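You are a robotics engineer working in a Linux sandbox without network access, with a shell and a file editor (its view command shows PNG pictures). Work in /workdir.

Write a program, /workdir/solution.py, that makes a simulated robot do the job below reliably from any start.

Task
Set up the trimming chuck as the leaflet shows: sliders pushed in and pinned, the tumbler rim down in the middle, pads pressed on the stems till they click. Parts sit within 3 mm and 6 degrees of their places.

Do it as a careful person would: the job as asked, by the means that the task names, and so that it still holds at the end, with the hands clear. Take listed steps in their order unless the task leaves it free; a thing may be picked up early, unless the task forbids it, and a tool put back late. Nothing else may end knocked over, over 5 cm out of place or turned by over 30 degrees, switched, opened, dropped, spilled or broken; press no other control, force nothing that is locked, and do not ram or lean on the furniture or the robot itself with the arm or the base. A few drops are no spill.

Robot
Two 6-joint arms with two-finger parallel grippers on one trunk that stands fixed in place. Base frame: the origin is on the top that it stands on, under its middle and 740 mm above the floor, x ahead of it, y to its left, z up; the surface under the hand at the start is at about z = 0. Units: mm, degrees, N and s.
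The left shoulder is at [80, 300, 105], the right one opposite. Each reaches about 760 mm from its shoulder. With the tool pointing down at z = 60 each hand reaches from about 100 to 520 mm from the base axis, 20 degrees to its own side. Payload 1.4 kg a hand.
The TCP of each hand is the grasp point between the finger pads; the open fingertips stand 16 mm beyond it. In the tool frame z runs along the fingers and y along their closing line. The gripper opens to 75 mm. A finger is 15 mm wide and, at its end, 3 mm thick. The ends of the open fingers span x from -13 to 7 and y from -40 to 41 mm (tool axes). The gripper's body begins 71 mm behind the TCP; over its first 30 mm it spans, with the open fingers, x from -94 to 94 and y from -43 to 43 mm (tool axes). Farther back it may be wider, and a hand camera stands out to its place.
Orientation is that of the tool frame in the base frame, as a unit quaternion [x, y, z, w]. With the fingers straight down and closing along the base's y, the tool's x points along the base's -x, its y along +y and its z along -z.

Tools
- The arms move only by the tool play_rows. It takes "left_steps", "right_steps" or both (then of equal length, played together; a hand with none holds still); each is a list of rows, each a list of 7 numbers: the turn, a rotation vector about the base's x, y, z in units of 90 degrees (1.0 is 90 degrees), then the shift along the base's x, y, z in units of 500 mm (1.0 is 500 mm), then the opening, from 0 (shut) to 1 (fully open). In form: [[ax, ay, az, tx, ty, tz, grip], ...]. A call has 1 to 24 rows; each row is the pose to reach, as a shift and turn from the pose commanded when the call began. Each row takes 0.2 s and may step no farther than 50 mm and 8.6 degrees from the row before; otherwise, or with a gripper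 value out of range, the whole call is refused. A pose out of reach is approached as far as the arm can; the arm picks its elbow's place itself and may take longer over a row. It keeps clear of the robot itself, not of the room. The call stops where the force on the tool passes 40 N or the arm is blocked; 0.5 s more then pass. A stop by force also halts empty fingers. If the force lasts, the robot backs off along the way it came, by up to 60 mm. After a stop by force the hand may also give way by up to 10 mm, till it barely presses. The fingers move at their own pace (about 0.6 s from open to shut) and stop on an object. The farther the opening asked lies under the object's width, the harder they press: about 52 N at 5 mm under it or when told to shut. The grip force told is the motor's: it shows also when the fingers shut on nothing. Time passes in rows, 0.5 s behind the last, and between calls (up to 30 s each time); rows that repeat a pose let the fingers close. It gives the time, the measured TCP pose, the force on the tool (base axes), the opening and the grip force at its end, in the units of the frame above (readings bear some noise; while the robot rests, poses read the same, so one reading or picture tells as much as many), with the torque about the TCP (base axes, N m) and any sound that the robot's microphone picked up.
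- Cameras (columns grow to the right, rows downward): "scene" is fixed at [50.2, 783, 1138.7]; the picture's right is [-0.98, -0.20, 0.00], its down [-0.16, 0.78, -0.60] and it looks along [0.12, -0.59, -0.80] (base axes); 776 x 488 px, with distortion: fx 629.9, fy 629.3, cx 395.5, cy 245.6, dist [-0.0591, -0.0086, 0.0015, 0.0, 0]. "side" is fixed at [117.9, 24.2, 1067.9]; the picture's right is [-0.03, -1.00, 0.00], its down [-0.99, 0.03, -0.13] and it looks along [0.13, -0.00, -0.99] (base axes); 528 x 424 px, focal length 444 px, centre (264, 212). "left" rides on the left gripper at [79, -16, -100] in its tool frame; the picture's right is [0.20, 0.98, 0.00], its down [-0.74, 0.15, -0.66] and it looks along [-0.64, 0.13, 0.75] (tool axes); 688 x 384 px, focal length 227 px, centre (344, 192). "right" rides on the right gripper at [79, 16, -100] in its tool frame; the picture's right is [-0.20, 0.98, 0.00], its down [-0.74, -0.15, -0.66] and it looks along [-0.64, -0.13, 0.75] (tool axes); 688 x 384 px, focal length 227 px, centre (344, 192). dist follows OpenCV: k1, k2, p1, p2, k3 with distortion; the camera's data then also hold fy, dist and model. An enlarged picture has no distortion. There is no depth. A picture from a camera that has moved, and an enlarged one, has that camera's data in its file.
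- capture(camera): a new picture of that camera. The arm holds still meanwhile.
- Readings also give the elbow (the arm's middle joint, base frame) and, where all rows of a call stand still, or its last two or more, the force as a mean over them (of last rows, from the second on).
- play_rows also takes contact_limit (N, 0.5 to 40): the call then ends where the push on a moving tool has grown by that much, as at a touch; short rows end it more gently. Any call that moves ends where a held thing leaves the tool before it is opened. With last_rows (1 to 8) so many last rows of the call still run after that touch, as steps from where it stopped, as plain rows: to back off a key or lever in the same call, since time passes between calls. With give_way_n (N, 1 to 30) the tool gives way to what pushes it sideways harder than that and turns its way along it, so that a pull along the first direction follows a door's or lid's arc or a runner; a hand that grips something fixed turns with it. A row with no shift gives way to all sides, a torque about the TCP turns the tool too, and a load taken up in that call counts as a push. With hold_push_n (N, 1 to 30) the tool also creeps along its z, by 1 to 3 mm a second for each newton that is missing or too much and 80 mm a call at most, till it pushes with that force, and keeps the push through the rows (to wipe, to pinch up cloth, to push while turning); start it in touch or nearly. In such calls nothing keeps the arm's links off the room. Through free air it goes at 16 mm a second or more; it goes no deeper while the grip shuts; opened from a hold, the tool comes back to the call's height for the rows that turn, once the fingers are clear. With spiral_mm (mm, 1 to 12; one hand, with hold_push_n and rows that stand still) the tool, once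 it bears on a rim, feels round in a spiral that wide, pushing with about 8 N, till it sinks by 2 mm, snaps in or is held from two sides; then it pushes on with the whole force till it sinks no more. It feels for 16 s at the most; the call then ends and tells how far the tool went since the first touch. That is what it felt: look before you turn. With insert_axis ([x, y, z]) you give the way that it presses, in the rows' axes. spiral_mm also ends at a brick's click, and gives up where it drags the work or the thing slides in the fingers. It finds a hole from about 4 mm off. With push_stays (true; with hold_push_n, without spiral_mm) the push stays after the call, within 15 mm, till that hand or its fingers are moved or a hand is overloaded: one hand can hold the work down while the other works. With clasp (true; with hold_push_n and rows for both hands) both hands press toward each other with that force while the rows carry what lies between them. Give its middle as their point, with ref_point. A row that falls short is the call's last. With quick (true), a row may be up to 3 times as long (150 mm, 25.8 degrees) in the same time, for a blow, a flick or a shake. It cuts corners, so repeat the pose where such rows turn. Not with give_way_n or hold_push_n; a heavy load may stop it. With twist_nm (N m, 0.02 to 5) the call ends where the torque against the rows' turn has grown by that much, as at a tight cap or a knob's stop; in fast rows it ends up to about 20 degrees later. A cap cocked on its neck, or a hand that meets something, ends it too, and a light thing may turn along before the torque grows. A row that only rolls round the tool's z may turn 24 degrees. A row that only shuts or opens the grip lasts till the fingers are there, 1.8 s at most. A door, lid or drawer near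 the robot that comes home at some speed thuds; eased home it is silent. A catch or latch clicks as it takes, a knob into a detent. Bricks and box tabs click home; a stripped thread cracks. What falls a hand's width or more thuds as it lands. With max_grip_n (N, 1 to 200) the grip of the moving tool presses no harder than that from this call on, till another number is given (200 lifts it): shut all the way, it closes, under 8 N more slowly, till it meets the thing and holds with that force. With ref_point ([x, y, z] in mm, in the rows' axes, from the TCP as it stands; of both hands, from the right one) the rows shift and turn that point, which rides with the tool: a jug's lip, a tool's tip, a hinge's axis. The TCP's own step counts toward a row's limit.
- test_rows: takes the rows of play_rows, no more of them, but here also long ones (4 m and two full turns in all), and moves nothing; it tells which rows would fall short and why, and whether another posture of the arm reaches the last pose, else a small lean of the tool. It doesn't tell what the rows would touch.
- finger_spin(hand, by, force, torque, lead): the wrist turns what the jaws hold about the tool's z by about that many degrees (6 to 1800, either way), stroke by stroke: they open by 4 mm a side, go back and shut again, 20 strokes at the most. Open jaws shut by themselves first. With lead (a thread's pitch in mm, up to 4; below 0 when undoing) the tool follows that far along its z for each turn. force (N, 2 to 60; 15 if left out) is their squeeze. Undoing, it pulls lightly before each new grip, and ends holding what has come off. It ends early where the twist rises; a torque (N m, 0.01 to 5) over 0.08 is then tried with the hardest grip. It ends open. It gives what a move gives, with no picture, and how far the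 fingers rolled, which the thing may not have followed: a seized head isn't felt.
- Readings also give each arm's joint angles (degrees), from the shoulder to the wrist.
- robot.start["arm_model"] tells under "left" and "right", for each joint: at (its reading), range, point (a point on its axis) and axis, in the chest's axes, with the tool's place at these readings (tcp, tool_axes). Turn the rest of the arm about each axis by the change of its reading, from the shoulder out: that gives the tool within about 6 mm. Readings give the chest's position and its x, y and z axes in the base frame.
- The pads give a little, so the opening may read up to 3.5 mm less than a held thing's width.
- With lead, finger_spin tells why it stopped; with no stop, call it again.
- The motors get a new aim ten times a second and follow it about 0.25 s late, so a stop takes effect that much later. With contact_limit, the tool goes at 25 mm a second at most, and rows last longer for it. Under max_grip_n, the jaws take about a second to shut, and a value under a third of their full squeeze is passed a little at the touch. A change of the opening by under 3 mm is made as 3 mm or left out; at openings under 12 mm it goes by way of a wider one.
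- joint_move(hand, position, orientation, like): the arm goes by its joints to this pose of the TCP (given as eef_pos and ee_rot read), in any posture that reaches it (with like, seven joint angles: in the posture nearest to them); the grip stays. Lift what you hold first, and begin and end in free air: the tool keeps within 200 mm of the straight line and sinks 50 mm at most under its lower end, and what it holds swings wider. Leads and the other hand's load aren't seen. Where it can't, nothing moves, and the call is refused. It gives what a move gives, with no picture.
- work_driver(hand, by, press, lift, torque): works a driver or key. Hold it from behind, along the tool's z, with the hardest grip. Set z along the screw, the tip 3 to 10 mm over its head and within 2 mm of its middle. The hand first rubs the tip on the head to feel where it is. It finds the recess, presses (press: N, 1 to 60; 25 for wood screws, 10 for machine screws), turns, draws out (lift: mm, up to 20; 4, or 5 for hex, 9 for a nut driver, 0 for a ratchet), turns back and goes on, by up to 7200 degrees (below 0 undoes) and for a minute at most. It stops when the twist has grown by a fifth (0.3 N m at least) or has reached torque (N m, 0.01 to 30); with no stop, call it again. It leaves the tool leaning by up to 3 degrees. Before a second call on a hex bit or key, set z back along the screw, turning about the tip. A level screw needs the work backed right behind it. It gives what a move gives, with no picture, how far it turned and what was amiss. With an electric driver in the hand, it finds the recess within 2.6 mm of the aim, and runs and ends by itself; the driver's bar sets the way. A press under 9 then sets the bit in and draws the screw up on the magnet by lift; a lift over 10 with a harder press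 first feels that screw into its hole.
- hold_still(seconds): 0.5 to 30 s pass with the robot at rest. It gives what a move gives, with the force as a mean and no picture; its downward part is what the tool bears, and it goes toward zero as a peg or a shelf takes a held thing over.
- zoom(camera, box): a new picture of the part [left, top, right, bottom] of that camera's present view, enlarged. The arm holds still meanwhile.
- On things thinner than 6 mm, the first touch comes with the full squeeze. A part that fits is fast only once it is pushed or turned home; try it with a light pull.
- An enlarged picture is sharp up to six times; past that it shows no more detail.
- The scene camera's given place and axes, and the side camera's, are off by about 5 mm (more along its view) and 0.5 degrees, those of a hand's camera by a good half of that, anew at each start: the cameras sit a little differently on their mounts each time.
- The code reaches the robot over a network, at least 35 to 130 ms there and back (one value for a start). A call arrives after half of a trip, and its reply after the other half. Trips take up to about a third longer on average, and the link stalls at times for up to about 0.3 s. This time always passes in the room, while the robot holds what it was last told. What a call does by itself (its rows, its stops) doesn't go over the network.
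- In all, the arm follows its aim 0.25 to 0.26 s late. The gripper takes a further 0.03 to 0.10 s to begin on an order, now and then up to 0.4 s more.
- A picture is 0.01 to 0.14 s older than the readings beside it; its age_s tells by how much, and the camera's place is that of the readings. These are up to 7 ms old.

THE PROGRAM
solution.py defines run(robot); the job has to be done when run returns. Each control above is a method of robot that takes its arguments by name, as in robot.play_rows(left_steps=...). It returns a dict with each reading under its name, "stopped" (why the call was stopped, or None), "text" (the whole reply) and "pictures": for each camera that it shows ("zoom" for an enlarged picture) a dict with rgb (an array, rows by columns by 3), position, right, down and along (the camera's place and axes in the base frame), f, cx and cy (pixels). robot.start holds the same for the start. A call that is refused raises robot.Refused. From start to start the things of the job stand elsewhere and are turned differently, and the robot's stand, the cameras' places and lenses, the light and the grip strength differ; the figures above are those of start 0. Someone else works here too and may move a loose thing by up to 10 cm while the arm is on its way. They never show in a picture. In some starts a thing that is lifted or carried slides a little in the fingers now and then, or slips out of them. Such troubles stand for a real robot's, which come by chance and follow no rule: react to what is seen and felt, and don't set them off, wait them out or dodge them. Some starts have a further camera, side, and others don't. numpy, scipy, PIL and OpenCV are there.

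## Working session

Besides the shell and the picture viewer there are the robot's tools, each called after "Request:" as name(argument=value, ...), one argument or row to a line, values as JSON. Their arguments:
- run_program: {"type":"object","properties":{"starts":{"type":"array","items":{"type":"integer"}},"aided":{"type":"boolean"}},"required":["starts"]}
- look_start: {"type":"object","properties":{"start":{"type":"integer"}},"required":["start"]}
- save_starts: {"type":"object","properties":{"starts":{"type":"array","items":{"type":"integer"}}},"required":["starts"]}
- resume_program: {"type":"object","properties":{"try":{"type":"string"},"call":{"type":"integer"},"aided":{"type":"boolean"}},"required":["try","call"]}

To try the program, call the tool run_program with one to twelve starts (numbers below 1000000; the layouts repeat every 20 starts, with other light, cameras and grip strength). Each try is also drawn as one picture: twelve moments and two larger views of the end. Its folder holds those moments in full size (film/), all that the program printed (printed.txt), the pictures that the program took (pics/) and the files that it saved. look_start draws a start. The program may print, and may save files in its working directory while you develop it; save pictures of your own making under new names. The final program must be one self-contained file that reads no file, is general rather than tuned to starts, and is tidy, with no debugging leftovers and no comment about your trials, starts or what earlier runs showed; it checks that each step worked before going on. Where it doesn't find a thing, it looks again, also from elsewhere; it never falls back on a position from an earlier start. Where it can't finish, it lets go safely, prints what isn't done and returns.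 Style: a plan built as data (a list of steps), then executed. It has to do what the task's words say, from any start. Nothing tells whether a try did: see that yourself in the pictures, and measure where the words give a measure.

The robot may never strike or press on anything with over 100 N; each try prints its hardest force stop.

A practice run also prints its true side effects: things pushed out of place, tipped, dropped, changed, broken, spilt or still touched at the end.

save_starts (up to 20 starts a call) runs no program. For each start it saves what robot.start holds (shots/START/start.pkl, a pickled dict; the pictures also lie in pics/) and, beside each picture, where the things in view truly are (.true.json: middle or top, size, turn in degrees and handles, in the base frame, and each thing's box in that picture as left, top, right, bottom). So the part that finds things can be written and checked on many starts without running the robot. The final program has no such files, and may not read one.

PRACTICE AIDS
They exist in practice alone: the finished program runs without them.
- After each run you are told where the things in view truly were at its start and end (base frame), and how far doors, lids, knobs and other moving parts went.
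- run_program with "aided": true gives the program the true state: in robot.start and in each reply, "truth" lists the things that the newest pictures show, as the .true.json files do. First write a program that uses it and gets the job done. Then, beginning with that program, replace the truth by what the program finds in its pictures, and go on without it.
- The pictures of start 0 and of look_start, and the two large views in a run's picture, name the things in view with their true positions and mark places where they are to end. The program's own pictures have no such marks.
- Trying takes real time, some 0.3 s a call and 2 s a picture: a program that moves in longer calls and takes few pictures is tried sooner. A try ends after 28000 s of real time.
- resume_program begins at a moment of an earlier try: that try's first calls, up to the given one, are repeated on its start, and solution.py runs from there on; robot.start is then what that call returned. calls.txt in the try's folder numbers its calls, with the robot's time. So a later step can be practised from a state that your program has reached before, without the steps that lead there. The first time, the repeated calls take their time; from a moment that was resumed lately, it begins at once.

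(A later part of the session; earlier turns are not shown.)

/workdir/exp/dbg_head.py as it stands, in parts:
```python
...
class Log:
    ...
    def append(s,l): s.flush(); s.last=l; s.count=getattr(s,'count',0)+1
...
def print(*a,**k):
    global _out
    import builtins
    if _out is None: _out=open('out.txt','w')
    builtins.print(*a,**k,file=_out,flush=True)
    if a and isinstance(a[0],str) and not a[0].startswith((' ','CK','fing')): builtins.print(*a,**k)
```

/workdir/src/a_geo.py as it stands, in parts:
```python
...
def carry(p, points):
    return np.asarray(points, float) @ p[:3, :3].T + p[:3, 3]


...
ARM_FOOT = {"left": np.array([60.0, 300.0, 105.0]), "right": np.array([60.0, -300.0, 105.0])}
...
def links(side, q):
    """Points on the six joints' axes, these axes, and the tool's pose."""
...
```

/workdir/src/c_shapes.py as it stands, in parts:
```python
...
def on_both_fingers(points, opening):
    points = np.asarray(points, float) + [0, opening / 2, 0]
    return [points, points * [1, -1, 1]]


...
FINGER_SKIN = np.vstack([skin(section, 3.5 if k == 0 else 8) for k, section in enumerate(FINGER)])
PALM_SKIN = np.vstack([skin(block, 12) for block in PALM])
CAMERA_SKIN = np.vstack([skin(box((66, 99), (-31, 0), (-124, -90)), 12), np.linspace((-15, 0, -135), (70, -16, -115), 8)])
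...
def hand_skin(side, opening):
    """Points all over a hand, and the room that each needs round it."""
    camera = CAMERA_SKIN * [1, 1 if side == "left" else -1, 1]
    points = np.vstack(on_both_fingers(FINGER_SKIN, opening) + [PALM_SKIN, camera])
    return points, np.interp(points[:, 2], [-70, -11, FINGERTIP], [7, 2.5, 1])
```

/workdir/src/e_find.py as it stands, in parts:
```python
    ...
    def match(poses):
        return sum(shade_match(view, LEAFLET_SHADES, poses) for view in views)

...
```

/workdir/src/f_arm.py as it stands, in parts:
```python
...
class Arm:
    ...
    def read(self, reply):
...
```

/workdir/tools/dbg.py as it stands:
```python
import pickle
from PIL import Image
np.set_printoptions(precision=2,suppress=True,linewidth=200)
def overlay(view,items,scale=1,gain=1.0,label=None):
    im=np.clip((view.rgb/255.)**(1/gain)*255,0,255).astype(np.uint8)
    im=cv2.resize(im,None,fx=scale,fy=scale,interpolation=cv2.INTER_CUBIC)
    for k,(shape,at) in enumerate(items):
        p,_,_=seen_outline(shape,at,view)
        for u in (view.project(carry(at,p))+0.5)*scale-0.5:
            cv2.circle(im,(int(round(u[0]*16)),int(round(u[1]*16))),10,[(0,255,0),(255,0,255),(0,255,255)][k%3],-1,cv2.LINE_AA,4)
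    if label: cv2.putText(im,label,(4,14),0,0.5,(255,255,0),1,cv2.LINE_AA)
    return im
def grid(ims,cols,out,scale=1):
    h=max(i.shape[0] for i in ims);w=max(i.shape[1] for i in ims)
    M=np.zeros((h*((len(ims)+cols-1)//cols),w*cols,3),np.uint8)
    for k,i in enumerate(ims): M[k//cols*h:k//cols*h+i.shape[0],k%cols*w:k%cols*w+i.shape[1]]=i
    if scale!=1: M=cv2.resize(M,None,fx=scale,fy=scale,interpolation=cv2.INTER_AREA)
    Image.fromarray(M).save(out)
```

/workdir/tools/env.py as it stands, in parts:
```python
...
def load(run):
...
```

```bash
cd /workdir; cat src/j_work.py; cat exp/dbg_head.py exp/wrap.py
```

```text
# ---------------------------------------------------------------- taking parts and setting them down

PINCH = np.array([0, 0, 9.0])
MISSES = np.array([(0, 0, 0), (0, 0, 0), (1.2, 0, 0), (-0.6, 1, 0), (-0.6, -1, 0)])


def pinched(kind, hold, seen):
    """A part's pose in the tool frame once the fingers have centred and squared it."""
    meant = inverse(hold.tool)
    change = motion(kind, meant, seen)
    step = np.r_[turn_vector(change) * Y, (carry(change, PINCH) - PINCH) * [1, 0, 1]]
    return moved(meant, step, PINCH)


class Fitter(Cell):
    """The cell's handiwork."""

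    def __init__(self, robot):
        super().__init__(robot)
        self.oriented = self.reviewed = self.upset = False

    def free_seats(self, kind):
        return [seat_goal(kind, seat) for seat in range(len(kind.seats)) if not self.seated(kind, seat)]

    def next_grasp(self, kind):
        """The best next move for a kind: a part to its seat or a stage nearer to it, or something else out of the way."""
        self.search(KINDS)
        for part in self.loose(kind):
            if part.merit < 0.7 and kind.tint:
                self.revisit(part)
        if not self.loose(kind) and self.free_seats(kind):
            self.unseen = SEARCH_GRID
            self.search([kind])
        parts, goals = self.loose(kind), self.free_seats(kind)
        if not parts:
            raise Setback(f"a {kind.name} is nowhere to be seen")
        for part in parts:
            seat = seat_entered(kind, part.at)
            if seat is not None:
                parts, goals = [part], [seat_goal(kind, seat)]
                break
        planners = [Planner(self, part) for part in parts]
        grasps = itertools.chain([assign(planners, goals)], (planner.by_stopovers(goals) for planner in planners),
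                                 self.clearings(parts, goals))
        grasp = next(filter(None, grasps), None)
        if grasp is None:
            for part in parts:
                self.forget(part)
            raise Setback(f"no hand can bring a {kind.name} to its place")
        return grasp

    def clearings(self, parts, goals):
        """Grasps that move a loose part away from these parts or goals, the nearest first."""
        def distance(other):
            places = [goal.landing[:3, 3] for goal in goals] + [part.middle() for part in parts if part is not other]
            return np.linalg.norm((places - other.middle())[:, :2], axis=1).min()

        for other in sorted((part for kind in KINDS for part in self.loose(kind)), key=distance):
            if distance(other) < 100 and all(differ(other.kind, other.at, hole, 4, 8) for hole in other.kind.racked):
                planner = Planner(self, other)
                yield planner.straight_to(planner.stopovers(BOARD_SPOTS))

    def take(self, grasp):
        """Closes a hand on a part. Gives False, with nothing touched, where a close look calls for a new plan."""
        arm, part, kind, hold, tool = grasp.arm, grasp.part, grasp.part.kind, grasp.hold, grasp.tool
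        arm.grip = min(FULL_OPENING, hold.width + APPROACH_GAP)
        self.travel(arm, arm.calibration.joints(drawn_back(tool, STANDOFF)))
        for lowered in (False, True):
            planned = part.at
            there = self.study(arm, part) and part.seat is None and not differ(kind, planned, part.at, 8, 10)
            tool = motion(kind, planned, part.at) @ tool
            way = [drawn_back(tool, 0.5), drawn_back(tool, 15)]
            if not there or tightness(arm, way, hold.width, APPROACH_GAP - 2, self.obstacles(part), 0.8) == math.inf:
                if lowered:
                    arm.glide(drawn_back(arm.tool(), STANDOFF))
                return False
            if not lowered:
                arm.glide(drawn_back(tool, 24), rest=0)
                arm.sag = 0.5 * (arm.meant - arm.q)
                arm.glide(tool, 4)
        if np.linalg.norm(carry(arm.tool(), PINCH) - carry(tool, PINCH)) > 1.8:
            arm.settle(tool, carry(tool, PINCH), 1.2)
        in_hand = pinched(kind, hold, inverse(arm.tool()) @ part.at)
        self.reviewed = False
        arm.set_grip(0, max_grip_n=kind.squeeze)
        print('   closed',arm.opening,arm.reply[arm.side+'_grip_force'],(in_hand@hold.tool)[:3,3])  #DBG
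        if not (-13 if hold.askew else -5) < arm.opening - hold.width < 3:
            part.views = []
            arm.set_grip(hold.width + APPROACH_GAP)
            raise Setback(f"the fingers didn't close on the {kind.name}")
        arm.load, part.holder, part.in_hand, part.clicked = part, arm, in_hand, False
        part.width, part.askew = hold.width, hold.askew
        return True

    def regard(self, arm, *points):
        """Looks at the held part, and at some points beside it, to learn just how it sits in the fingers."""
        part, kind = arm.load, arm.load.kind
        if not arm.still_holds():
            raise Setback(f"the {kind.name} has slipped out")
        wide, close = self.look(arm, np.vstack([part.corners(), *points]))
        tool, views = arm.tool(), [self.screened(close, part)]
        pivot, expected = carry(tool, PINCH), part.place()
        fit = refit(kind, expected, views, belief((0.3, 2, 0.3), (1, 0.25, 0.7), tool[:3, :3]), 2, pivot)
        if fit.support < 0.78:
            prior = belief((0.5, 8, 0.5), (3, 0.4, 3), tool[:3, :3])
            slid = [moved(expected, np.r_[tool[:3, 1] * math.radians(degrees), tool[:3, :3] @ (x, 0, z)], pivot)
                    for degrees in (0, -15, 15) for x, z in ((0, 0), (-5, 0), (5, 0), (0, 6), (0, 12))]
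            other = max((refit(kind, at, views, prior, 3, pivot) for at in slid), key=lambda fit: fit.support * fit.count ** 0.3)
            fit = other if other.support > fit.support + 0.12 else fit
        ch=inverse(tool)@motion(kind,expected,fit.at)@tool; print('   regard %.2f'%fit.support,fit.count,carry(ch,PINCH)-PINCH,np.degrees(turn_vector(ch)),'trim',LOG[-1]['views'][0].camera[:3,3]-LOG[-1]['guess'][:3,3])  #DBG
        LOG[-1]['fitted']=[(kind.name,fit.at)]  #DBG
        if fit.support > 0.45 and not part.askew:
            part.in_hand = inverse(tool) @ fit.at
        self.notice(wide)

    def tool_for(self, arm, at):
        """The tool's pose at which its load has this pose."""
        return motion(arm.load.kind, arm.load.place(), at) @ arm.tool()

    def bring(self, arm, goals):
        """Carries the load to a little above one of the goals, and gives that goal; None where it gets to none."""
        part = arm.load
        for _ in range(4):
            planner, hold = Planner(self, part), Hold(inverse(part.in_hand), part.width, 0, part.askew)
            tools, aims, choice = planner.ways_to_put(arm, hold, planner.free(goals))
            if choice.best[0] == math.inf:
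                print('   cannot bring',len(goals),len(planner.free(goals)),choice.bound)  #DBG
                return None
            tool, goal = tools[choice.best[1]], aims[choice.best[1]]
            self.travel(arm, arm.calibration.joints(shifted(tool, goal.way()[1])))
            self.regard(arm)
            distance, degrees = apart(tool, self.tool_for(arm, goal.at))
            if distance < 3 and degrees < 4 and planner.free([goal]):
                return goal
        return None

    def set_down(self, arm, goal):
        """Lowers the load from above a goal till it rests there."""
        arm.glide(self.tool_for(arm, shifted(goal.at, 10 * Z)), 5, 0)
        arm.sag = 0.5 * (arm.meant - arm.q)
        arm.glide(self.tool_for(arm, goal.at), 2)
        arm.press(self.tool_for(arm, goal.at), arm.load.in_hand[:3, 3], -1.5 * Z)
        arm.relax()

    def insert(self, arm, goal):
        """Lowers the load from above a goal into its mouth, and on to the landing."""
        part, kind = arm.load, arm.load.kind
        for miss in MISSES:
            landing = shifted(goal.landing, miss)
            above, mouth = shifted(landing, (goal.depth + 7) * Z), shifted(landing, (goal.depth + 2.5) * Z)
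            if part.place()[2, 3] > above[2, 3] + 20:
                arm.glide(self.tool_for(arm, shifted(above, 8 * Z)), 7, 0)
            arm.approach(self.tool_for(arm, above), above[:3, 3], 0.8)
            self.regard(arm, mouth[:3, 3] - 6 * Z)
            arm.settle(self.tool_for(arm, mouth), mouth[:3, 3], 0.7)
            tool = self.tool_for(arm, landing)
            arm.glide(tool, max(1.8, goal.depth / 10))
            print('     slid',arm.tool()[:3,3]-tool[:3,3])  #DBG
            if arm.press(tool, part.in_hand[:3, 3], -min(kind.pushes[0], 5) * Z) < goal.depth - 2.5:
                return
            arm.relax()
            arm.glide(shifted(arm.tool(), 8 * Z), 3, 0)
        raise Setback(f"the {kind.name} didn't go in")

    def drive(self, arm, goal):
        """Pushes the load, which is on its way into a seat, home; takes it out again if it won't go."""
        part, kind = arm.load, arm.load.kind
        way_out = kind.way_out(goal.seat)
        along, bearing = -unit(way_out), -2.5 * Z * bool(kind.slide)
        for push in kind.pushes:
            tool = shifted(arm.tool(), along * (along @ (goal.at - part.place())[:3, 3]))
            if kind.slide:
                arm.relax()
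                arm.follow(arm.line(tool, 3), lead=arm.lead_for(bearing, part.middle()))
            arm.press(tool, PINCH, push * along, bearing)
            if part.clicked or not kind.clicks:
                arm.relax()
                self.regard(arm)
                print('   held at',(inverse(goal.at)@part.place())[:3,3])  #DBG
                if part.clicked or along @ (goal.at - part.place())[:3, 3] < 1.4:
                    return
        arm.relax()
        arm.glide(shifted(arm.tool(), way_out * (1 + 2 / np.linalg.norm(way_out)) - (part.place() - goal.at)[:3, 3]), 3)
        raise Setback(f"the {kind.name} didn't go home")

    def let_go(self, arm, goal):
        """Opens the hand, draws it back, and looks where the part has come to rest."""
        part = arm.load
        part.at = part.place() if goal.depth else goal.settled
        arm.load, part.holder, part.views = None, None, []
        arm.set_grip(part.width + RELEASE_GAP)
        arm.glide(drawn_back(arm.tool(), 35), 7)
        self.study(arm, part)

    def put(self, arm, *choices):
        """Puts the load at a goal out of the first choice that it can get to, else down anywhere."""
        part = arm.load
        seat = seat_entered(part.kind, part.place())
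        if seat is not None:
            goal = seat_goal(part.kind, seat)
        else:
            if self.obstacles().hand_room(arm, arm.q, part.width, part.skin_in_hand()) < 8:
                arm.glide(shifted(arm.tool(), LIFT * Z), 6, 0)
            planner, as_held = Planner(self, part), [about(Z, yaw) @ part.place()[:3, :3] for yaw in range(0, 360, 45)]
            choices += tuple(planner.stopovers(PLATE_SPOTS + BOARD_SPOTS, rests) for rests in (None, as_held))
            goal = next(filter(None, (self.bring(arm, goals) for goals in choices)), None)
            if goal is None:
                raise Setback(f"there is no place for the {part.kind.name}")
            print(' put',part.kind.name,goal.seat,goal.at[:3,3],'tilt %.0f'%angle(goal.at[:3,2],Z))  #DBG
            (self.insert if goal.depth else self.set_down)(arm, goal)
        if goal.seat is not None:
            self.drive(arm, goal)
        self.let_go(arm, goal)

    def recover(self):
        """After a setback: finds out whether a hand has lost its part, gets empty hands clear, and looks again."""
        for arm in self.arms:
            if arm.is_parked() or not self.oriented:
                continue
            arm.mishaps.append(arm.tool())
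            if arm.load:
                arm.set_grip(0)
                if arm.still_holds():
                    continue
                print(f"The {arm.load.kind.name} has slipped out of the {arm.side} hand.")
                self.forget(arm.load)
                arm.load = None
            arm.set_grip(max(arm.grip, arm.opening + RELEASE_GAP))
            if self.obstacles().hand_room(arm, arm.q, arm.opening) < 12:
                arm.glide(drawn_back(arm.tool(), 35), 7)
            self.notice(self.look(arm)[0])

    # ------------------------------------------------------------ the steps of the job

    def take_stock(self):
        """Finds the chuck and all parts."""
        if not self.oriented:
            self.get_bearings()
            self.oriented = True
        self.search(KINDS)
        self.wary = False

    def mount(self, kind):
        """Brings one more part of a kind to its seat, or the work a move nearer to that."""
        for arm in self.arms:
            if arm.load:
                again = arm.load.kind is kind and sum(apart(arm.tool(), old)[0] < 70 for old in arm.mishaps) < 3
                return self.put(arm, self.free_seats(kind) if again else [])
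        grasp = self.next_grasp(kind)
        print(' take',grasp.part.kind.name,grasp.part.middle(),grasp.arm.side,'to',grasp.goal.seat,'cost %.1f lean %.0f'%(grasp.cost,angle(grasp.hold.tool[:3,2],-Z)))  #DBG
        if self.take(grasp):
            self.put(grasp.arm, [grasp.goal], self.free_seats(kind) if grasp.part.kind is kind else [])

    def review(self):
        """Looks the whole chuck over from two sides, and once more at any part that doesn't show as it should."""
        views = []
        for _ in range(2):
            arm, q = self.vantage(np.array([0, 0, 70.0]), 95, avoid=[view.hand[1] for view in views])
            if arm is None:
                raise Setback("there is no view of the chuck")
            self.travel(arm, q)
            views.append(self.look(arm, np.vstack([part.corners() for part in self.parts if part.seat is not None]))[1])
        for part in [part for part in self.parts if part.seat is not None]:
            kind, home = part.kind, part.kind.seats[part.seat]
            fit = refit(kind, part.at, [self.screened(view, part) for view in views], belief(1, 1), 2)
            print('   review',kind.name,part.seat,'%.2f'%fit.support,fit.count,(inverse(home)@fit.at)[:3,3],'%.1f'%offset(kind,home,fit.at)[1])  #DBG
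            bears_pad = kind is STEM and self.seated(PAD, part.seat)
            if not bears_pad and (fit.support < 0.6 or differ(kind, fit.at, home, 2.2, 4.5)):
                self.revisit(part)
        self.reviewed = True

    def revisit(self, part):
        """Studies a part from where it shows best."""
        arm, q = self.vantage(part.middle(), 80, watch=part)
        if arm is None:
            raise Setback(f"there is no view of a {part.kind.name}")
        self.travel(arm, q)
        self.study(arm, part)

    def withdraw(self):
        """Empties the hands and takes them clear of the work."""
        for arm in self.arms:
            if arm.load:
                self.put(arm)
        for arm in self.arms:
            arm.grip = FULL_OPENING if arm.is_parked() else arm.grip
            self.park(arm)
import pickle,time,sys,os
np.set_printoptions(precision=2,suppress=True,linewidth=200)
class Log:
    last=None
    def flush(s):
        if s.last is None: return
        l=dict(s.last); s.last=None
        l['views']=[dict(jpg=cv2.imencode('.jpg',v.rgb,[cv2.IMWRITE_JPEG_QUALITY,97,cv2.IMWRITE_JPEG_SAMPLING_FACTOR,cv2.IMWRITE_JPEG_SAMPLING_FACTOR_444])[1],f=v.f,cx=v.cx,cy=v.cy,camera=v.camera,cast=v.cast) for v in l['views']]
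        l['fit']=vars(l['fit']); l['reply']={k:v for k,v in l['reply'].items() if k!='pictures'}
        with open('log.pkl','ab') as f: pickle.dump(l,f)
    def append(s,l): s.flush(); s.last=l; s.count=getattr(s,'count',0)+1
    def __getitem__(s,i): return s.last
LOG=Log()
CALLS=[]
class Spy:
    def __init__(s,r): s.r=r; s.start=r.start; s.Refused=r.Refused; s.n=0
    def __getattr__(s,name):
        f=getattr(s.r,name)
        def g(**k):
            s.n+=1
            r=f(**k); CALLS.append((s.n,name,{a:b for a,b in k.items() if 'steps' not in a},{a:b for a,b in r.items() if a!='pictures'})); return r
        return g
def dump_log():
    LOG.flush(); pickle.dump(CALLS,open('calls.pkl','wb'))
class Pk(pickle.Pickler):
    def persistent_id(s,o):
        if isinstance(o,Spy): return 'robot'
        if isinstance(o,Kind): return 'K'+o.name
        if isinstance(o,Shape):
            for k in KINDS:
                if o is k.shape: return 'S'+k.name
        if isinstance(o,dict) and ('smooth' in o or 'shades' in o): return 'layers'
        if isinstance(o,dict) and 'time_s' in o: return 'reply'
    def reducer_override(s,o):
        if type(o).__module__=='<run_path>' and not isinstance(o,type): return (dict,(),) if False else NotImplemented
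        return NotImplemented
def checkpoint(cell,name):
    import types; m=types.ModuleType('<run_path>'); m.__dict__.update(globals()); sys.modules[Cell.__module__]=m
def restore(robot):
    f='/workdir/resume.txt'
    if robot.start['time_s']<1: return None
    import types; m=types.ModuleType('<run_path>'); m.__dict__.update(globals()); sys.modules[Cell.__module__]=m
    class Up(pickle.Unpickler):
        def persistent_load(s,p):
            if p=='robot': return robot
            if p=='layers': return {}
            if p=='reply': return robot.start
            k=[k for k in KINDS if k.name==p[1:]][0]; return k if p[0]=='K' else k.shape
    path,n=open(f).read().split(); robot.n=int(n)
    return Up(open('/workdir/'+path,'rb')).load()
_out=None
def print(*a,**k):
    global _out
    import builtins
    if _out is None: _out=open('out.txt','w')
    builtins.print(*a,**k,file=_out,flush=True)
    if a and isinstance(a[0],str) and not a[0].startswith((' ','CK','fing')): builtins.print(*a,**k)
_run=run
def run(robot):
    try: _run(Spy(robot))
    finally: dump_log(); print('  cpu',time.process_time())
```

```bash
cd /workdir; cat src/e_find.py; cat tools/env.py; cat tools/o.sh; cat build.sh
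```

```text
# ---------------------------------------------------------------- finding the fixture, the leaflet, the fingers

def find_fixture(view):
    """Fits the fixture in a view whose camera is known only roughly, in the robot's frame."""
    poses = flat_poses(np.arange(180, 520, 12), np.arange(-280, 281, 12), np.arange(-60, 60, 12))
    match = functools.partial(shade_match, view, PLATE_SHADES)
    at = poses[match(poses).argmax()]
    at = climb(match, at, at[:3, 3], (3, 3, 5), (8, 8, 12))
    fits = [fit_edges(FIXTURE, at @ channel, [view], belief(3, 8), [8, 6, 4, 3, 2]) for channel in CHANNELS]
    return max(fits, key=lambda fit: fit.count * fit.support)


def find_leaflet(views):
    def match(poses):
        return sum(shade_match(view, LEAFLET_SHADES, poses) for view in views)

    poses = flat_poses(np.arange(145, 290, 8), np.arange(-240, 241, 12), np.arange(-24, 25, 4))
    at = climb(match, poses[match(poses).argmax()], 200 * X, (0.01, 0.01, 3), (6, 8, 0.01))
    return fit_edges(LEAFLET, at, views, belief((0.05, 0.05, 2), (5, 5, 0.1)), [6, 4, 3, 2])


def find_fingers(views):
    """Fits the open fingers in views whose cameras stand where they are meant to, in the tool frame."""
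    camera = views[0].camera
    across = np.arange(-10, 10.1, 0.7)
    poses = [pose(None, camera[:3, :3] @ shift) for shift in itertools.product(across, across, np.arange(-12, 13, 3))]
    at = poses[sum(edge_match(view, OPEN_FINGERS, poses) for view in views).argmax()]
    return fit_edges(OPEN_FINGERS, at, views, belief(0.3, 4), [7, 5, 3, 2], pivot=camera[:3, 3])


# ---------------------------------------------------------------- finding parts

GROUND = Shape([block.corners for block in TABLE.blocks + FIXTURE.blocks])
WORK_AREA = np.array([[-300, -470], [230, 440]])


def colour_ratios(rgb):
    light = np.log(rgb + 4)
    return light[..., :2] - light[..., 1:]


def plate_colour(views):
    """The colour cast of a camera, from the grey plate."""
    points = PLATE_SHADES[0][PLATE_SHADES[1] == 1]
    seen = [sample(view.smooth(), view.project(points))[view.shows(points)] for view in views]
    return np.median(colour_ratios(np.vstack(seen)), 0)


def paint(kind, view):
    """For each pixel, from -1 where it hasn't a kind's colour to 1 where it has."""
    if kind.name not in view.layers:
        u, v = np.moveaxis(colour_ratios(view.smooth()) - view.cast, -1, 0)
        view.layers[kind.name] = np.clip(kind.tint(u, v) / 0.04, -1, 1) * (view.smooth().max(2) > 22)
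    return view.layers[kind.name].astype(np.float32)


def open_pixels(view, distance):
    """Pixels where nothing known stands in front of something this far from the camera."""
    points = view.camera[:3, 3] + distance * view.rays(view.pixels()).reshape(-1, 3)
    return cv2.erode(view.shows(points, -1).reshape(view.height, view.width).astype(np.uint8), np.ones((3, 3)))


def colour_agreement(kind, at, view):
    """The share of a part's picture that has its colour, less the share of a band round it; and how much is in view."""
    small = view.around(carry(at, kind.painted.middle), kind.painted.radius * 1.5, 64)
    free = open_pixels(small, distance_to(view, carry(at, kind.painted.middle)) - kind.painted.radius / 2) * small.valid
    whole = small.silhouette(kind.painted, at)
    others = [small.silhouette(shape, place) for shape, place, _ in view.screens if shape is kind.shape]
    inside, band = whole * free, (cv2.dilate(whole, np.ones((7, 7))) - whole) * free * (1 - np.max(others + [0 * whole], 0))
    colour = (paint(kind, small) + 1) / 2
    return ((colour * inside).sum() / (inside.sum() + 1) - (colour * band).sum() / (band.sum() + 20),
            inside.sum() / (whole.sum() + 1))


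def height_over_ground(kind, at):
    return GROUND.gap(carry(at, kind.skin)).min()


def is_upright(at):
    return at[2, 2] > 0.9995


def distance_to(view, point):
    return np.linalg.norm(point - view.camera[:3, 3])


def refit(kind, at, views, prior=None, mm=3.0, pivot=None, expected=None):
    """Fits a part that lies within some mm of a guess. Without a prior, one that stands upright stays so, at its height."""
    if prior is None:
        prior = belief((0.2, 0.2, 8), (3, 3, 0.7)) if is_upright(at) else belief(8, 3)
    middle, radius = carry(at, kind.shape.middle), kind.shape.radius + 12
    views = [view.behind(*view.screens, (FIXTURE, HERE, -1.0)) for view in views]
    scales = [view.f / distance_to(view, middle) for view in views]
    coarse = [view.around(middle, radius, int(4 * radius)) if scale > 2.5 else view for view, scale in zip(views, scales)]
    expected = at if expected is None else expected
    fit = fit_edges(kind.shape, at, coarse, prior, [max(3, mm * min(max(scales), 2)), 3, 2], pivot, expected)
    if max(scales) > 2.5:
        fit = fit_edges(kind.shape, fit.at, views, prior, [max(scales) * 0.7 + 2, 4, 3], pivot, expected)
    return fit


def merit(kind, fit, views):
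    """How well some views bear out a fitted part: near 1 for a true one."""
    socketed = seat_entered(kind, fit.at) is not None or any(not differ(kind, fit.at, hole, 4, 8) for hole in kind.racked)
    afloat = 0 if socketed else max(0, abs(height_over_ground(kind, fit.at)) - 2) / 15
    if kind.tint is None:
        return fit.support - afloat
    agreements, shares = np.array([colour_agreement(kind, fit.at, view) for view in views]).T
    agreement = agreements @ shares / (shares.sum() + 1e-3)
    return (fit.support + agreement) / 2 * min(1, 0.4 + shares.max()) - afloat - 0.04 * (not is_upright(fit.at))


def guesses_for(kind, view, pixel, tries):
    """Some poses, all different, in which a part would cover a patch of its colour."""
    middle = kind.painted.middle
    rough = view.at_height(pixel, BOARD_TOP + middle[2])
    small = view.around(rough, kind.painted.radius * 2.4, 84)
    signal = paint(kind, small) * open_pixels(small, distance_to(view, rough) - kind.painted.radius) * small.valid
    floors = [0.0, BOARD_TOP] + [PLATE_TOP, CHANNEL_FLOOR] * bool(np.hypot(rough[0], rough[1]) < 150)
    guesses = []
    for rest, floor in itertools.product(kind.rests, floors):
        height = floor - ((kind.shape.corners - middle) @ rest[2]).min()
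        at = pose(rest, small.at_height(np.array([small.cx, small.cy]), height) - rest @ middle)
        stamp = small.silhouette(kind.painted, at)[18:-18, 18:-18].astype(np.float32)
        _, score, _, corner = cv2.minMaxLoc(cv2.matchTemplate(signal, stamp, cv2.TM_CCORR))
        place = small.at_height(np.array([small.cx, small.cy]) + corner - 18, height)
        guesses.append((score, pose(rest, place - rest @ middle)))
    guesses = [at for _, at in sorted(guesses, key=lambda guess: -guess[0])]
    guesses = [at for at in guesses[:40 * tries] if abs(height_over_ground(kind, at)) < (3 if is_upright(at) else 6)]
    chosen = [at for at in (*kind.racked, *kind.seats) if covers(kind, at, view, pixel)]
    chosen += [at for at in guesses if is_upright(at)][:1]
    for at in guesses:
        if len(chosen) <= tries and all(differ(kind, at, other, 5, 25) for other in chosen):
            chosen.append(at)
    return chosen


def best_fit(kind, guesses, views):
    """The pose, fitted from one of the guesses, that the views bear out best, and its merit."""
    fits = [refit(kind, at, views) for at in guesses]
    return max([(fit.at, merit(kind, fit, views)) for fit in fits] + [(HERE, -1)], key=lambda found: found[1])


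def offset(kind, a, b):
    """How far two poses of a part lie apart (mm, degrees); a round part's turn about its axis doesn't count."""
    distance = np.linalg.norm(carry(a, kind.shape.middle) - carry(b, kind.shape.middle))
    return distance, angle(a[:3, 2], b[:3, 2]) if kind.round else apart(a, b)[1]


def differ(kind, a, b, mm, degrees):
    distance, turned = offset(kind, a, b)
    return distance > mm or turned > degrees


def seat_entered(kind, at):
    """The seat that a part is in, wholly or in part, or None."""
    for seat, home in enumerate(kind.seats):
        way = kind.way_out(seat)
        share = np.clip((at - home)[:3, 3] @ way / (way @ way), 0, 0.8)
        if not differ(kind, at, shifted(home, share * way), 3, 8):
            return seat
    return None


def covers(kind, at, view, pixel):
    """Whether a pixel lies on or next to a part."""
    sight = carry(at, kind.painted.middle) - view.camera[:3, 3]
    return np.linalg.norm(np.cross(sight, unit(view.rays(pixel)))) < kind.painted.radius + 4


def stem_guesses(view, count=4):
    """For the places where a picture shows two edges a stem's width apart: the poses that a stem might have there."""
    eye = view.camera[:3, 3]
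    grid = np.array(list(itertools.product(*(np.arange(-240, 241, 3.0) + centre for centre in eye[:2]), (0,))))
    grid[:, 2] = ground_under(grid)
    grid = grid[view.shows(grid + 8 * Z, 6) & (np.linalg.norm(grid - eye, axis=1) < 290)]
    picture = np.log(cv2.GaussianBlur(view.smooth(), (0, 0), view.f / 300) + 20)
    found = []
    for axis in [Z] + [about(Z, yaw) @ X for yaw in np.arange(0, 180, 7.5)]:
        middles = grid + (6 + 24 * axis[2]) * Z
        across = np.cross(axis, middles - eye)
        across /= np.linalg.norm(across, axis=1, keepdims=True)
        stations = middles[:, None] + np.outer(np.linspace(-15, 15, 5), axis)
        shades = [sample(picture, view.project(stations + mm * across[:, None])) for mm in (-8, -4, 4, 8)] if len(grid) else []
        steps = [np.linalg.norm(outer - inner, axis=2) for outer, inner in zip(shades[::3], shades[1:3])]
        scores = np.min([step / (step + 0.3) for step in steps], 0).mean(1) if steps else np.zeros(0)
        found += [(scores[k], middles[k], axis) for k in np.argsort(-scores)[:12]]
    places = []
    for _, middle, axis in sorted(found, key=lambda option: -option[0]):
        if len(places) < count and all(np.linalg.norm(middle - other) > 20 for other, _ in places):
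            places.append((middle, axis))
    return [[pose(onto(Z, way), middle + (shift - 30) * way) for way in (axis, -axis) for shift in (-7, 0, 7, 14) if way[2] > -1]
            for middle, axis in places]


def patches(kind, view):
    """The middles of patches of a kind's colour that nothing known explains and that may be such a part."""
    coloured = (paint(kind, view) > 0).astype(np.uint8)
    for shape, at, _ in view.screens:
        if shape is kind.shape or shape.radius > 100:
            coloured &= 1 - cv2.dilate(view.silhouette(shape, at), np.ones((5, 5)))
    count, labels, stats, middles = cv2.connectedComponentsWithStats(cv2.morphologyEx(coloured, cv2.MORPH_OPEN, np.ones((3, 3))))
    found = []
    for k in np.argsort(-stats[1:, 4]) + 1:
        place = view.at_height(middles[k], BOARD_TOP + kind.painted.middle[2])
        depth = carry(inverse(view.camera), place)[2]
        size = stats[k, 4] / (view.f * kind.painted.radius / depth) ** 2
        within = (place[:2] > WORK_AREA[0]).all() and (place[:2] < WORK_AREA[1]).all()
        if within and 0.35 < size < 12 and np.linalg.norm(place - view.camera[:3, 3]) < 400:
            found.append(middles[k])
    return found
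import glob,time,json,sys,os
LOG=[]
for f in sorted(glob.glob('/workdir/src/*.py')): exec(compile(open(f).read(),f,'exec'))
exec(open('/workdir/tools/dbg.py').read())
def rd(r,s): return pose(Rotation.from_quat(r[s+'_ee_rot']).as_matrix(),r[s+'_eef_pos'])
def mkview(d):
    v=View.__new__(View); v.rgb=cv2.imdecode(d['jpg'],1); v.f,v.cx,v.cy,v.camera=d['f'],d['cx'],d['cy'],d['camera']
    v.height,v.width=v.rgb.shape[:2]; v.screens=[]; v.layers={}; v.cast=d.get('cast',np.zeros(2)); return v
def load(run):
    f=open(glob.glob(f'/workdir/runs/{run}*/log.pkl')[0],'rb'); lg=[]
    try:
        while 1: x=pickle.load(f); lg+=x if isinstance(x,list) else [x]
    except (EOFError,pickle.UnpicklingError): pass
    for l in lg:
        if 'views' in l:
            l['views']=[mkview(d) for d in l['views']]
            if 'tool' in l:
                for v in l['views']: v.screens=[(hand_shape(round(l.get('width',75))),l['tool'],1.0)]
    return lg
def loadck(path):
    import types; m=types.ModuleType('<run_path>'); m.__dict__.update(globals()); sys.modules['<run_path>']=m
    class FR: n=0
    class Up(pickle.Unpickler):
        def persistent_load(s,p):
            if p=='robot': return FR()
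            if p in('layers','reply'): return {}
            k=[k for k in KINDS if k.name==p[1:]][0]; return k if p[0]=='K' else k.shape
    return Up(open(glob.glob('/workdir/runs/%s*/ck_%s.pkl'%path)[0],'rb')).load()
#!/bin/bash
# o.sh RUN START [from-pattern] [n] : filtered out.txt
f=$(ls -d /workdir/runs/$1*_start$2)/out.txt
if [ -n "$3" ]; then grep -v "^     " $f | grep -v "regard\|closed" | grep -m1 -B${5:-2} -A${4:-30} "$3" | cut -c1-150; else grep "take\|put\|Trouble\|cannot\|gone\|search\|cpu [0-9]\|Not done\|set up" $f | cut -c1-110; fi
#!/bin/bash
# build.sh EXP  -> dev solution with debug lines
cd /workdir; (cat src/a_geo.py; cat exp/dbg_head.py; cat $(ls src/*.py | grep -v a_geo); [ -n "$1" ] && cat exp/$1.py) > solution.py; python -c "import ast;ast.parse(open('solution.py').read())"
```

```bash
cd /workdir; cat > /tmp/p2.py <<'E'
exec(open('tools/env.py').read())
S=pickle.load(open('/tmp/S.pkl','rb'))
def segd(p,a,b):
    t=np.clip((p-a)@(b-a)/((b-a)@(b-a)),0,1); return np.linalg.norm(p-a-np.outer(t,b-a),axis=1)
rows=[]
for s,q,g,y in S:
    P,A,T=links(s,q); sg=1 if s=='left' else -1
    pts=carry(T,hand_skin(s,round(g*75))[0][::2])
    loc=hand_skin(s,round(g*75))[0][::2]
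    foot=ARM_FOOT[s]
    p=(pts-foot*[1,1,0])*[1,sg,1]
    d_house=segd(pts,foot*[1,1,0],foot).min()
    # plate box
    b=np.maximum(abs(p-[0,0,10])-[36,100,10],0); d_plate=np.linalg.norm(b,axis=1).min()
    d_up=segd(pts,P[1],P[2]).min()
    d_pole=segd(pts,np.array([0,0,0.]),np.array([0,0,110.])).min()
    d_pole2=segd(pts,np.array([0,0,110.]),np.array([0,0,500.])).min()
    wr=np.array([P[3],P[4]])
    d_w=segd(wr,P[1],P[2]).min(); d_wh=segd(wr,foot*[1,1,0],foot).min()
    rows.append((y,d_house,d_plate,d_up,d_pole,d_pole2,d_w,d_wh,np.degrees(q[2]),np.degrees(q[3]),pts[:,2].min()))
R=np.array(rows); pickle.dump(R,open('/tmp/R.pkl','wb'))
names='house plate upper pole pole2 wr_up wr_house q2 q3 minz'.split()
ok=R[:,0]==0
for k,n in enumerate(names):
    print(n,'ok min/1%/5%',np.percentile(R[ok,k+1],[0,1,5]).round(),' bad 5/25/50/75/95/100',np.percentile(R[~ok,k+1],[5,25,50,75,95,100]).round())
E
python3 /tmp/p2.py
```

```text
house ok min/1%/5% [41. 66. 89.]  bad 5/25/50/75/95/100 [ 29.  50.  62.  85. 238. 304.]
plate ok min/1%/5% [ 5. 36. 64.]  bad 5/25/50/75/95/100 [  5.  31.  54.  79. 172. 228.]
upper ok min/1%/5% [28. 45. 65.]  bad 5/25/50/75/95/100 [ 13.  29.  43.  62. 206. 251.]
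pole ok min/1%/5% [16. 42. 74.]  bad 5/25/50/75/95/100 [ 13. 125. 217. 304. 359. 412.]
pole2 ok min/1%/5% [ 1. 25. 57.]  bad 5/25/50/75/95/100 [  8. 118. 214. 302. 356. 412.]
wr_up ok min/1%/5% [ 98. 153. 178.]  bad 5/25/50/75/95/100 [120. 143. 162. 185. 252. 252.]
wr_house ok min/1%/5% [117. 171. 202.]  bad 5/25/50/75/95/100 [138. 160. 181. 213. 339. 413.]
q2 ok min/1%/5% [-25. -13.  -7.]  bad 5/25/50/75/95/100 [15. 45. 52. 57. 64. 75.]
q3 ok min/1%/5% [-95. -68. -48.]  bad 5/25/50/75/95/100 [-50. -32. -22. -16.  -9.  -5.]
minz ok min/1%/5% [-14.   2.  22.]  bad 5/25/50/75/95/100 [  2.  24.  41.  63.  86. 122.]
```

```bash
cd /workdir; cat exp/e20.py; python3 - <<'E'
import pickle,collections,re
P=pickle.load(open('runs/023_start0/probe.pkl','rb'))
print(len(P))
c=0
for s,path,g,t in P:
    if 'meet' in t and c<4: print(t[:420].replace('\n',' | ')); c+=1
print(collections.Counter(re.sub(r'[\d.,\- ]+',' ',m) for s,path,g,t in P for m in re.findall(r'\(([^)]*)\)',t)).most_common(8))
E
```

```text
def run(robot):
    robot=Spy(robot); rng=np.random.default_rng(robot.start['time_s'].__hash__()%1+int(abs(robot.start['left_eef_pos'][0])*10)); out=[]
    arms=[Arm(robot,'left'),Arm(robot,'right')]
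    for a in arms:
        a.rebase(4); a.follow([PARKED[a.side]],0)
    t0=time.time()
    for it in range(1100):
        a=arms[it%2]; s=1 if a.side=='left' else -1
        while 1:
            p=np.array([rng.uniform(60,240),s*rng.uniform(-60,420),rng.uniform(15,110)])
            tool=hand_pose(p,rng.uniform(0,360),rng.uniform(-45,55))@pose(about(X,rng.normal(0,10)))
            q=joints_for(a.side,tool)
            if slack(a.side,q)>3 and tool[2,2]<-.4 and np.linalg.norm(p[:2]-ARM_FOOT[a.side][:2])>60: break
        up=q.copy(); 
        hub=np.r_[np.clip(q[0]*s,-60,30)*s*0+np.clip(q[0],-.9,.9),np.radians([0,-15,-20]),q[4],q[5]]
        path=[a.aim*(1-k)+hub*k for k in (.34,.67,1)]+[hub*(1-k)+q*k for k in (.25,.5,.75,.9,1)]
        st=tool_at(a.side,a.aim); g=rng.choice([.3,.5,.8])
        steps=[[*turn_vector(p@inverse(st))/(math.pi/2),*(p[:3,3]-st[:3,3])/500,g] for p in (tool_at(a.side,r) for r in path)]
        try: r=robot.test_rows(**{a.side+'_steps':np.array(steps).tolist()})['text']
        except robot.Refused as e: r='REF '+str(e)
        out.append((a.side,np.array(path),g,r))
    pickle.dump(out,open('probe.pkl','wb')); print('done',time.time()-t0)
1100
left hand would fall short: row 8 (row 8: the arm would meet the robot's body; short by 4.0 mm and 1.0 degrees; no clear posture reaches the last pose from here; it does with the tool turned by [-4.0, 14.0, -2.0] degrees about the base axes)
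right hand would fall short: row 7, 8 (row 7: the arm would meet the robot's body; short by 8.0 mm and 0.0 degrees; no clear posture reaches the last pose from here; it does with the tool turned by [3.0, 11.0, 10.0] degrees about the base axes)
right hand would fall short: row 7, 8 (row 7: the arm would meet the robot's body; short by 38.0 mm and 9.0 degrees; no clear posture reaches the last pose from here)
left hand would fall short: row 7, 8 (row 7: the arm would meet the robot's body; short by 28.0 mm and 3.0 degrees; no clear posture reaches the last pose from here)
[("row : the arm would meet the robot's body; short by mm and degrees; no clear posture reaches the last pose from here; it does with the tool turned by [ ] degrees about the base axes", 173), ("row : the arm would meet the robot's body; short by mm and degrees; no clear posture reaches the last pose from here", 155), ('row : joint at its end ( is at the shoulder', 117), ("row : the arm would meet the robot's body; short by mm and degrees; another posture of the arm reaches the last pose", 5)]
```

```bash
cd /workdir; cat > /tmp/p3.py <<'E'
exec(open('tools/env.py').read())
S=pickle.load(open('/tmp/S.pkl','rb'))
def segd(p,a,b):
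    t=np.clip((p-a)@(b-a)/((b-a)@(b-a)),0,1); return np.linalg.norm(p-a-np.outer(t,b-a),axis=1)
F=[];Yl=[]
for s,q,g,y in S:
    P,A,T=links(s,q); sg=1 if s=='left' else -1
    parts=[np.vstack(on_both_fingers(FINGER_SKIN[::3],g*75)),PALM_SKIN[::2],CAMERA_SKIN[::2]*[1,sg,1]]
    f=[]
    foot=ARM_FOOT[s]
    for loc in parts:
        pts=carry(T,loc); p=(pts-foot*[1,1,0])*[1,sg,1]
        f+=[segd(pts,foot*[1,1,0],foot).min(), np.linalg.norm(np.maximum(abs(p-[0,0,10])-[36,100,10],0),axis=1).min(), segd(pts,P[1],P[2]).min(), segd(pts,np.array([0,0,0.]),np.array([0,0,60.])).min(), segd(pts,np.array([0,0,110.]),np.array([-90,0,500.])).min()]
    F.append(f);Yl.append(y)
F=np.array(F);Yl=np.array(Yl); pickle.dump((F,Yl),open('/tmp/F.pkl','wb'))
names=[a+'-'+b for a in ('fing','palm','cam') for b in ('house','plate','upper','polefoot','pole')]
for w in (1,4):
  t=np.percentile(F[Yl==0],0.1,axis=0)
  def loss(t):
    bad=(F<t).any(1); return w*((~bad)&(Yl==1)).sum()+(bad&(Yl==0)).sum()
  for it in range(6):
    for k in range(len(t)):
        c=np.arange(0,110,1.); L=[loss(np.where(np.arange(len(t))==k,v,t)) for v in c]; t[k]=c[int(np.argmin(L))]
  bad=(F<t).any(1); print(w,dict(zip(names,t.astype(int).tolist())),'missed',((~bad)&(Yl==1)).sum(),'false',(bad&(Yl==0)).sum())
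E
python3 /tmp/p3.py
```

```text
1 {'fing-house': 0, 'fing-plate': 20, 'fing-upper': 55, 'fing-polefoot': 52, 'fing-pole': 15, 'palm-house': 78, 'palm-plate': 36, 'palm-upper': 0, 'palm-polefoot': 42, 'palm-pole': 0, 'cam-house': 49, 'cam-plate': 27, 'cam-upper': 39, 'cam-polefoot': 25, 'cam-pole': 8} missed 43 false 23
4 {'fing-house': 0, 'fing-plate': 31, 'fing-upper': 68, 'fing-polefoot': 52, 'fing-pole': 0, 'palm-house': 0, 'palm-plate': 66, 'palm-upper': 0, 'palm-polefoot': 42, 'palm-pole': 21, 'cam-house': 49, 'cam-plate': 27, 'cam-upper': 42, 'cam-polefoot': 34, 'cam-pole': 16} missed 9 false 98
```

```bash
cd /workdir; cat > /tmp/p4.py <<'E'
import pickle,numpy as np
F,Yl=pickle.load(open('/tmp/F.pkl','rb'))
F=F.reshape(-1,3,5)
for w in (1,2,4):
  best=None
  for seed in range(6):
    rng=np.random.default_rng(seed)
    p=np.r_[[60,25,55,50,15],0,0,-15]+rng.normal(0,5,8); p[5]=0
    def pred(p): return (F<p[:5][None,None]+p[5:][None,:,None]).any((1,2))
    def loss(p):
        bad=pred(p); return w*((~bad)&(Yl==1)).sum()+(bad&(Yl==0)).sum()
    for it in range(6):
        for k in (0,1,2,3,4,6,7):
            c=p[k]+np.arange(-25,26,1.); L=[loss(np.where(np.arange(8)==k,v,p)) for v in c]; p[k]=c[int(np.argmin(L))]
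    if best is None or loss(p)<best[0]: best=(loss(p),p.copy())
  p=best[1]; bad=pred(p); print(w,p.round(),'missed',((~bad)&(Yl==1)).sum(),'false',(bad&(Yl==0)).sum())
E
python3 /tmp/p4.py; tools/o.sh 022 31 | tail -40; grep -n "tumbler" runs/022_start31/out.txt | head -20 | cut -c1-140
```

```text
1 [-93.  25.  54.  46.  20.   0.   5. -12.] missed 39 false 35
2 [ 63.  27.  56.  50.  22.   0.  10. -14.] missed 23 false 62
4 [ 68.  31.  61.  53.  27.   0.   5. -19.] missed 17 false 77
   cannot bring 1 1 4.4592237448778835
 put slider None [-95. 150.  12.] tilt 0
 take slider [-95.14 150.6   25.27] right to 0 cost 5.1 lean 30
 put slider 0 [59.   0.  35.8] tilt 0
 take pin [-90.95 241.03  28.33] left to 2 cost 3.2 lean 0
   gone pin [ 90.58 265.23  29.16]
 put pin 2 [-37.   -64.09  28.8 ] tilt 0
  search [ 75. 280.  24.] left 337 ['pin']
 take pin [ 35.36 265.25  29.16] left to 1 cost 6.9 lean 10
 put pin 1 [-37.    64.09  28.8 ] tilt 0
 take pin [ 89.99 264.78  29.22] left to 0 cost 8.1 lean 10
 put pin 0 [74.   0.  28.8] tilt 0
 take stem [ -10.  -175.    41.9] right to 2 cost 2.1 lean 10
 put stem 2 [-20.5  -35.51  43.7 ] tilt 0
 take stem [  40.  -175.    41.9] right to 0 cost 2.6 lean 20
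 put stem 0 [41.   0.  43.7] tilt 0
 take stem [  90.  -175.    41.9] right to 1 cost 2.7 lean 20
 put stem 1 [-20.5   35.51  43.7 ] tilt 0
 take tumbler [-203.2  -203.31   23.39] right to 0 cost 8.6 lean 60
Trouble with 'set the tumbler rim down in the middle': the fingers didn't close on the tumbler
 take tumbler [-198.49 -203.77   24.44] right to 0 cost 11.2 lean 60
Trouble with 'set the tumbler rim down in the middle': the fingers didn't close on the tumbler
 take tumbler [-197.98 -203.8    23.25] right to 0 cost 13.7 lean 70
Trouble with 'set the tumbler rim down in the middle': the fingers didn't close on the tumbler
 take tumbler [-198.3  -203.86   23.61] right to 0 cost 14.1 lean 60
Trouble with 'set the tumbler rim down in the middle': the fingers didn't close on the tumbler
 take tumbler [-198.18 -203.54   23.55] right to 0 cost 16.5 lean 70
Trouble with 'set the tumbler rim down in the middle': the fingers didn't close on the tumbler
 take tumbler [-198.25 -203.57   23.49] right to 0 cost 16.8 lean 60
Trouble with 'set the tumbler rim down in the middle': the fingers didn't close on the tumbler
 take tumbler [-198.26 -203.46   23.76] right to 0 cost 18.1 lean 60
Trouble with 'set the tumbler rim down in the middle': the fingers didn't close on the tumbler
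 take tumbler [-198.19 -203.41   23.68] right to 0 cost 18.8 lean 60
Trouble with 'set the tumbler rim down in the middle': the fingers didn't close on the tumbler
 take tumbler [-197.27 -194.97   23.35] right to 0 cost 20.2 lean 60
Trouble with 'set the tumbler rim down in the middle': the fingers didn't close on the tumbler
 take tumbler [-197.3  -195.24   23.48] right to 0 cost 20.3 lean 60
Trouble with 'set the tumbler rim down in the middle': the fingers didn't close on the tumbler
Not done: set the tumbler rim down in the middle; press pad 1 on till it clicks; press pad 2 on till it clicks
  cpu 468.035959607
10:   id tumbler new [-203. -202.   25.] tilt 93 merit 0.82 views 1
18:   id tumbler new [ 11. 562.  43.] tilt 0 merit 0.20 views 1
36:   id tumbler new [-33. 542.  24.] tilt 94 merit 0.35 views 1
38:   id tumbler new [-23. 524.  25.] tilt 96 merit 0.47 views 1
43:   id tumbler known [-203. -203.   23.] tilt 93 merit 0.84 views 2
72:   id tumbler new [ 30. 577.  25.] tilt 93 merit 0.16 views 1
144:   id tumbler new [ 28. 584.  42.] tilt 0 merit 0.25 views 1
163:   id tumbler new [ 24. 533.  25.] tilt 98 merit 0.29 views 1
251: take tumbler [-203.2  -203.31   23.39] right to 0 cost 8.6 lean 60
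252:   id tumbler known [-201. -202.   25.] tilt 93 merit 0.78 views 3
253:   study tumbler [-201.4  -202.32   24.53] tilt 93 merit 0.78 first 0.81 
254:   id tumbler known [-201. -202.   25.] tilt 93 merit 0.86 views 3
255:   study tumbler [-201.4  -202.36   24.58] tilt 93 merit 0.86 first 0.91 
262:Trouble with 'set the tumbler rim down in the middle': the fingers didn't close on the tumbler
263:   id tumbler known [-198. -204.   24.] tilt 94 merit 0.86 views 1
264: take tumbler [-198.49 -203.77   24.44] right to 0 cost 11.2 lean 60
265:   id tumbler known [-199. -203.   24.] tilt 94 merit 0.88 views 2
266:   study tumbler [-198.55 -203.48   23.57] tilt 94 merit 0.88 first 0.91 
267:   id tumbler known [-198. -204.   23.] tilt 94 merit 0.84 views 3
268:   study tumbler [-198.43 -203.64   23.36] tilt 94 merit 0.84 first 0.92 
```

```bash
cd /workdir; ls runs/022_start31 | grep -v ck_ | head; python3 - <<'E'
import pickle,collections,re,glob
seen=collections.Counter(); ex={}
for f in glob.glob('runs/02[0-2]*/calls.pkl'):
    for c in pickle.load(open(f,'rb')):
        if len(c)<4: continue
        n,name,k,r=c
        for line in r.get('text','').split('\n'):
            key=re.sub(r'-?[\d.]+','#',line)[:110]
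            if not re.match(r'(left|right|time|chest)[_ ]\S*( angles| position| axes)?:',key):
                seen[key]+=1; ex[key]=(f[5:16],n,line[:330],r['stopped'])
for k,v in seen.most_common(30): print(v,ex[k])
print(r.keys())
E
```

```text
calls.pkl
calls.txt
film
film.png
log.pkl
out.txt
pics
printed.txt
solution.py
825 ('022_start45', 555, "left joints allow a turn about the tool's z of: [130.0, -130.0]", None)
681 ('022_start45', 591, "right joints allow a turn about the tool's z of: [170.0, -70.0]", None)
550 ('022_start45', 569, 'taken', None)
493 ('022_start45', 570, '6.00 times; it has an f, cx and cy of its own', None)
203 ('022_start45', 591, 'left_mean force: [0.96, 0.23, 0.3]', None)
203 ('022_start45', 591, 'right_mean force: [-0.01, -0.71, 3.43]', None)
160 ('021_start27', 335, 'stops so far: 1', None)
40 ('022_start45', 591, 'stops so far: 1, the hardest at 47 N', None)
12 ('022_start31', 605, 'right hand out of reach, approached as far as the arm can: row 13 (row 13: joint 4 at its end (1 is at the shoulder); short by 9.0 mm and 3.0 degrees)', None)
9 ('022_start45', 418, 'heard: snap', None)
5 ('022_start31', 565, "right hand out of reach, approached as far as the arm can: row 7 (row 7: the arm would meet the robot's body; short by 3.0 mm and 0.0 degrees)", None)
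4 ('022_start45', 539, "left hand out of reach, approached as far as the arm can: row 1 (row 1: the arm would meet the robot's body; short by 8.0 mm and 1.0 degrees)", None)
1 ('021_start27', 64, 'stopped in row 22 (left hand): the arm was blocked; the commanded pose is now the measured one', 'stopped in row 22 (left hand): the arm was blocked; the commanded pose is now the measured one')
1 ('022_start31', 602, 'the right forearm leant on something, up to 4 N', None)
1 ('022_start45', 540, 'stopped in row 11 (left hand): the force on the tool passed its limit at 47 N (the readings are from after the stop); the commanded pose is now the measured one', 'stopped in row 11 (left hand): the force on the tool passed its limit at 47 N (the readings are from after the stop); the commanded pose is now the measured one')
dict_keys(['stopped', 'text', 'time_s', 'left_eef_pos', 'left_ee_rot', 'left_ft_force', 'left_mean force', 'left_wrist_torque', 'left_opening', 'left_grip_force', 'left_joint angles', 'left_elbow', 'right_eef_pos', 'right_ee_rot', 'right_ft_force', 'right_mean force', 'right_wrist_torque', 'right_opening', 'right_grip_force', 'right_joint angles', 'right_elbow', "right joints allow a turn about the tool's z of", 'chest position', 'chest axes', 'stops so far'])
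```

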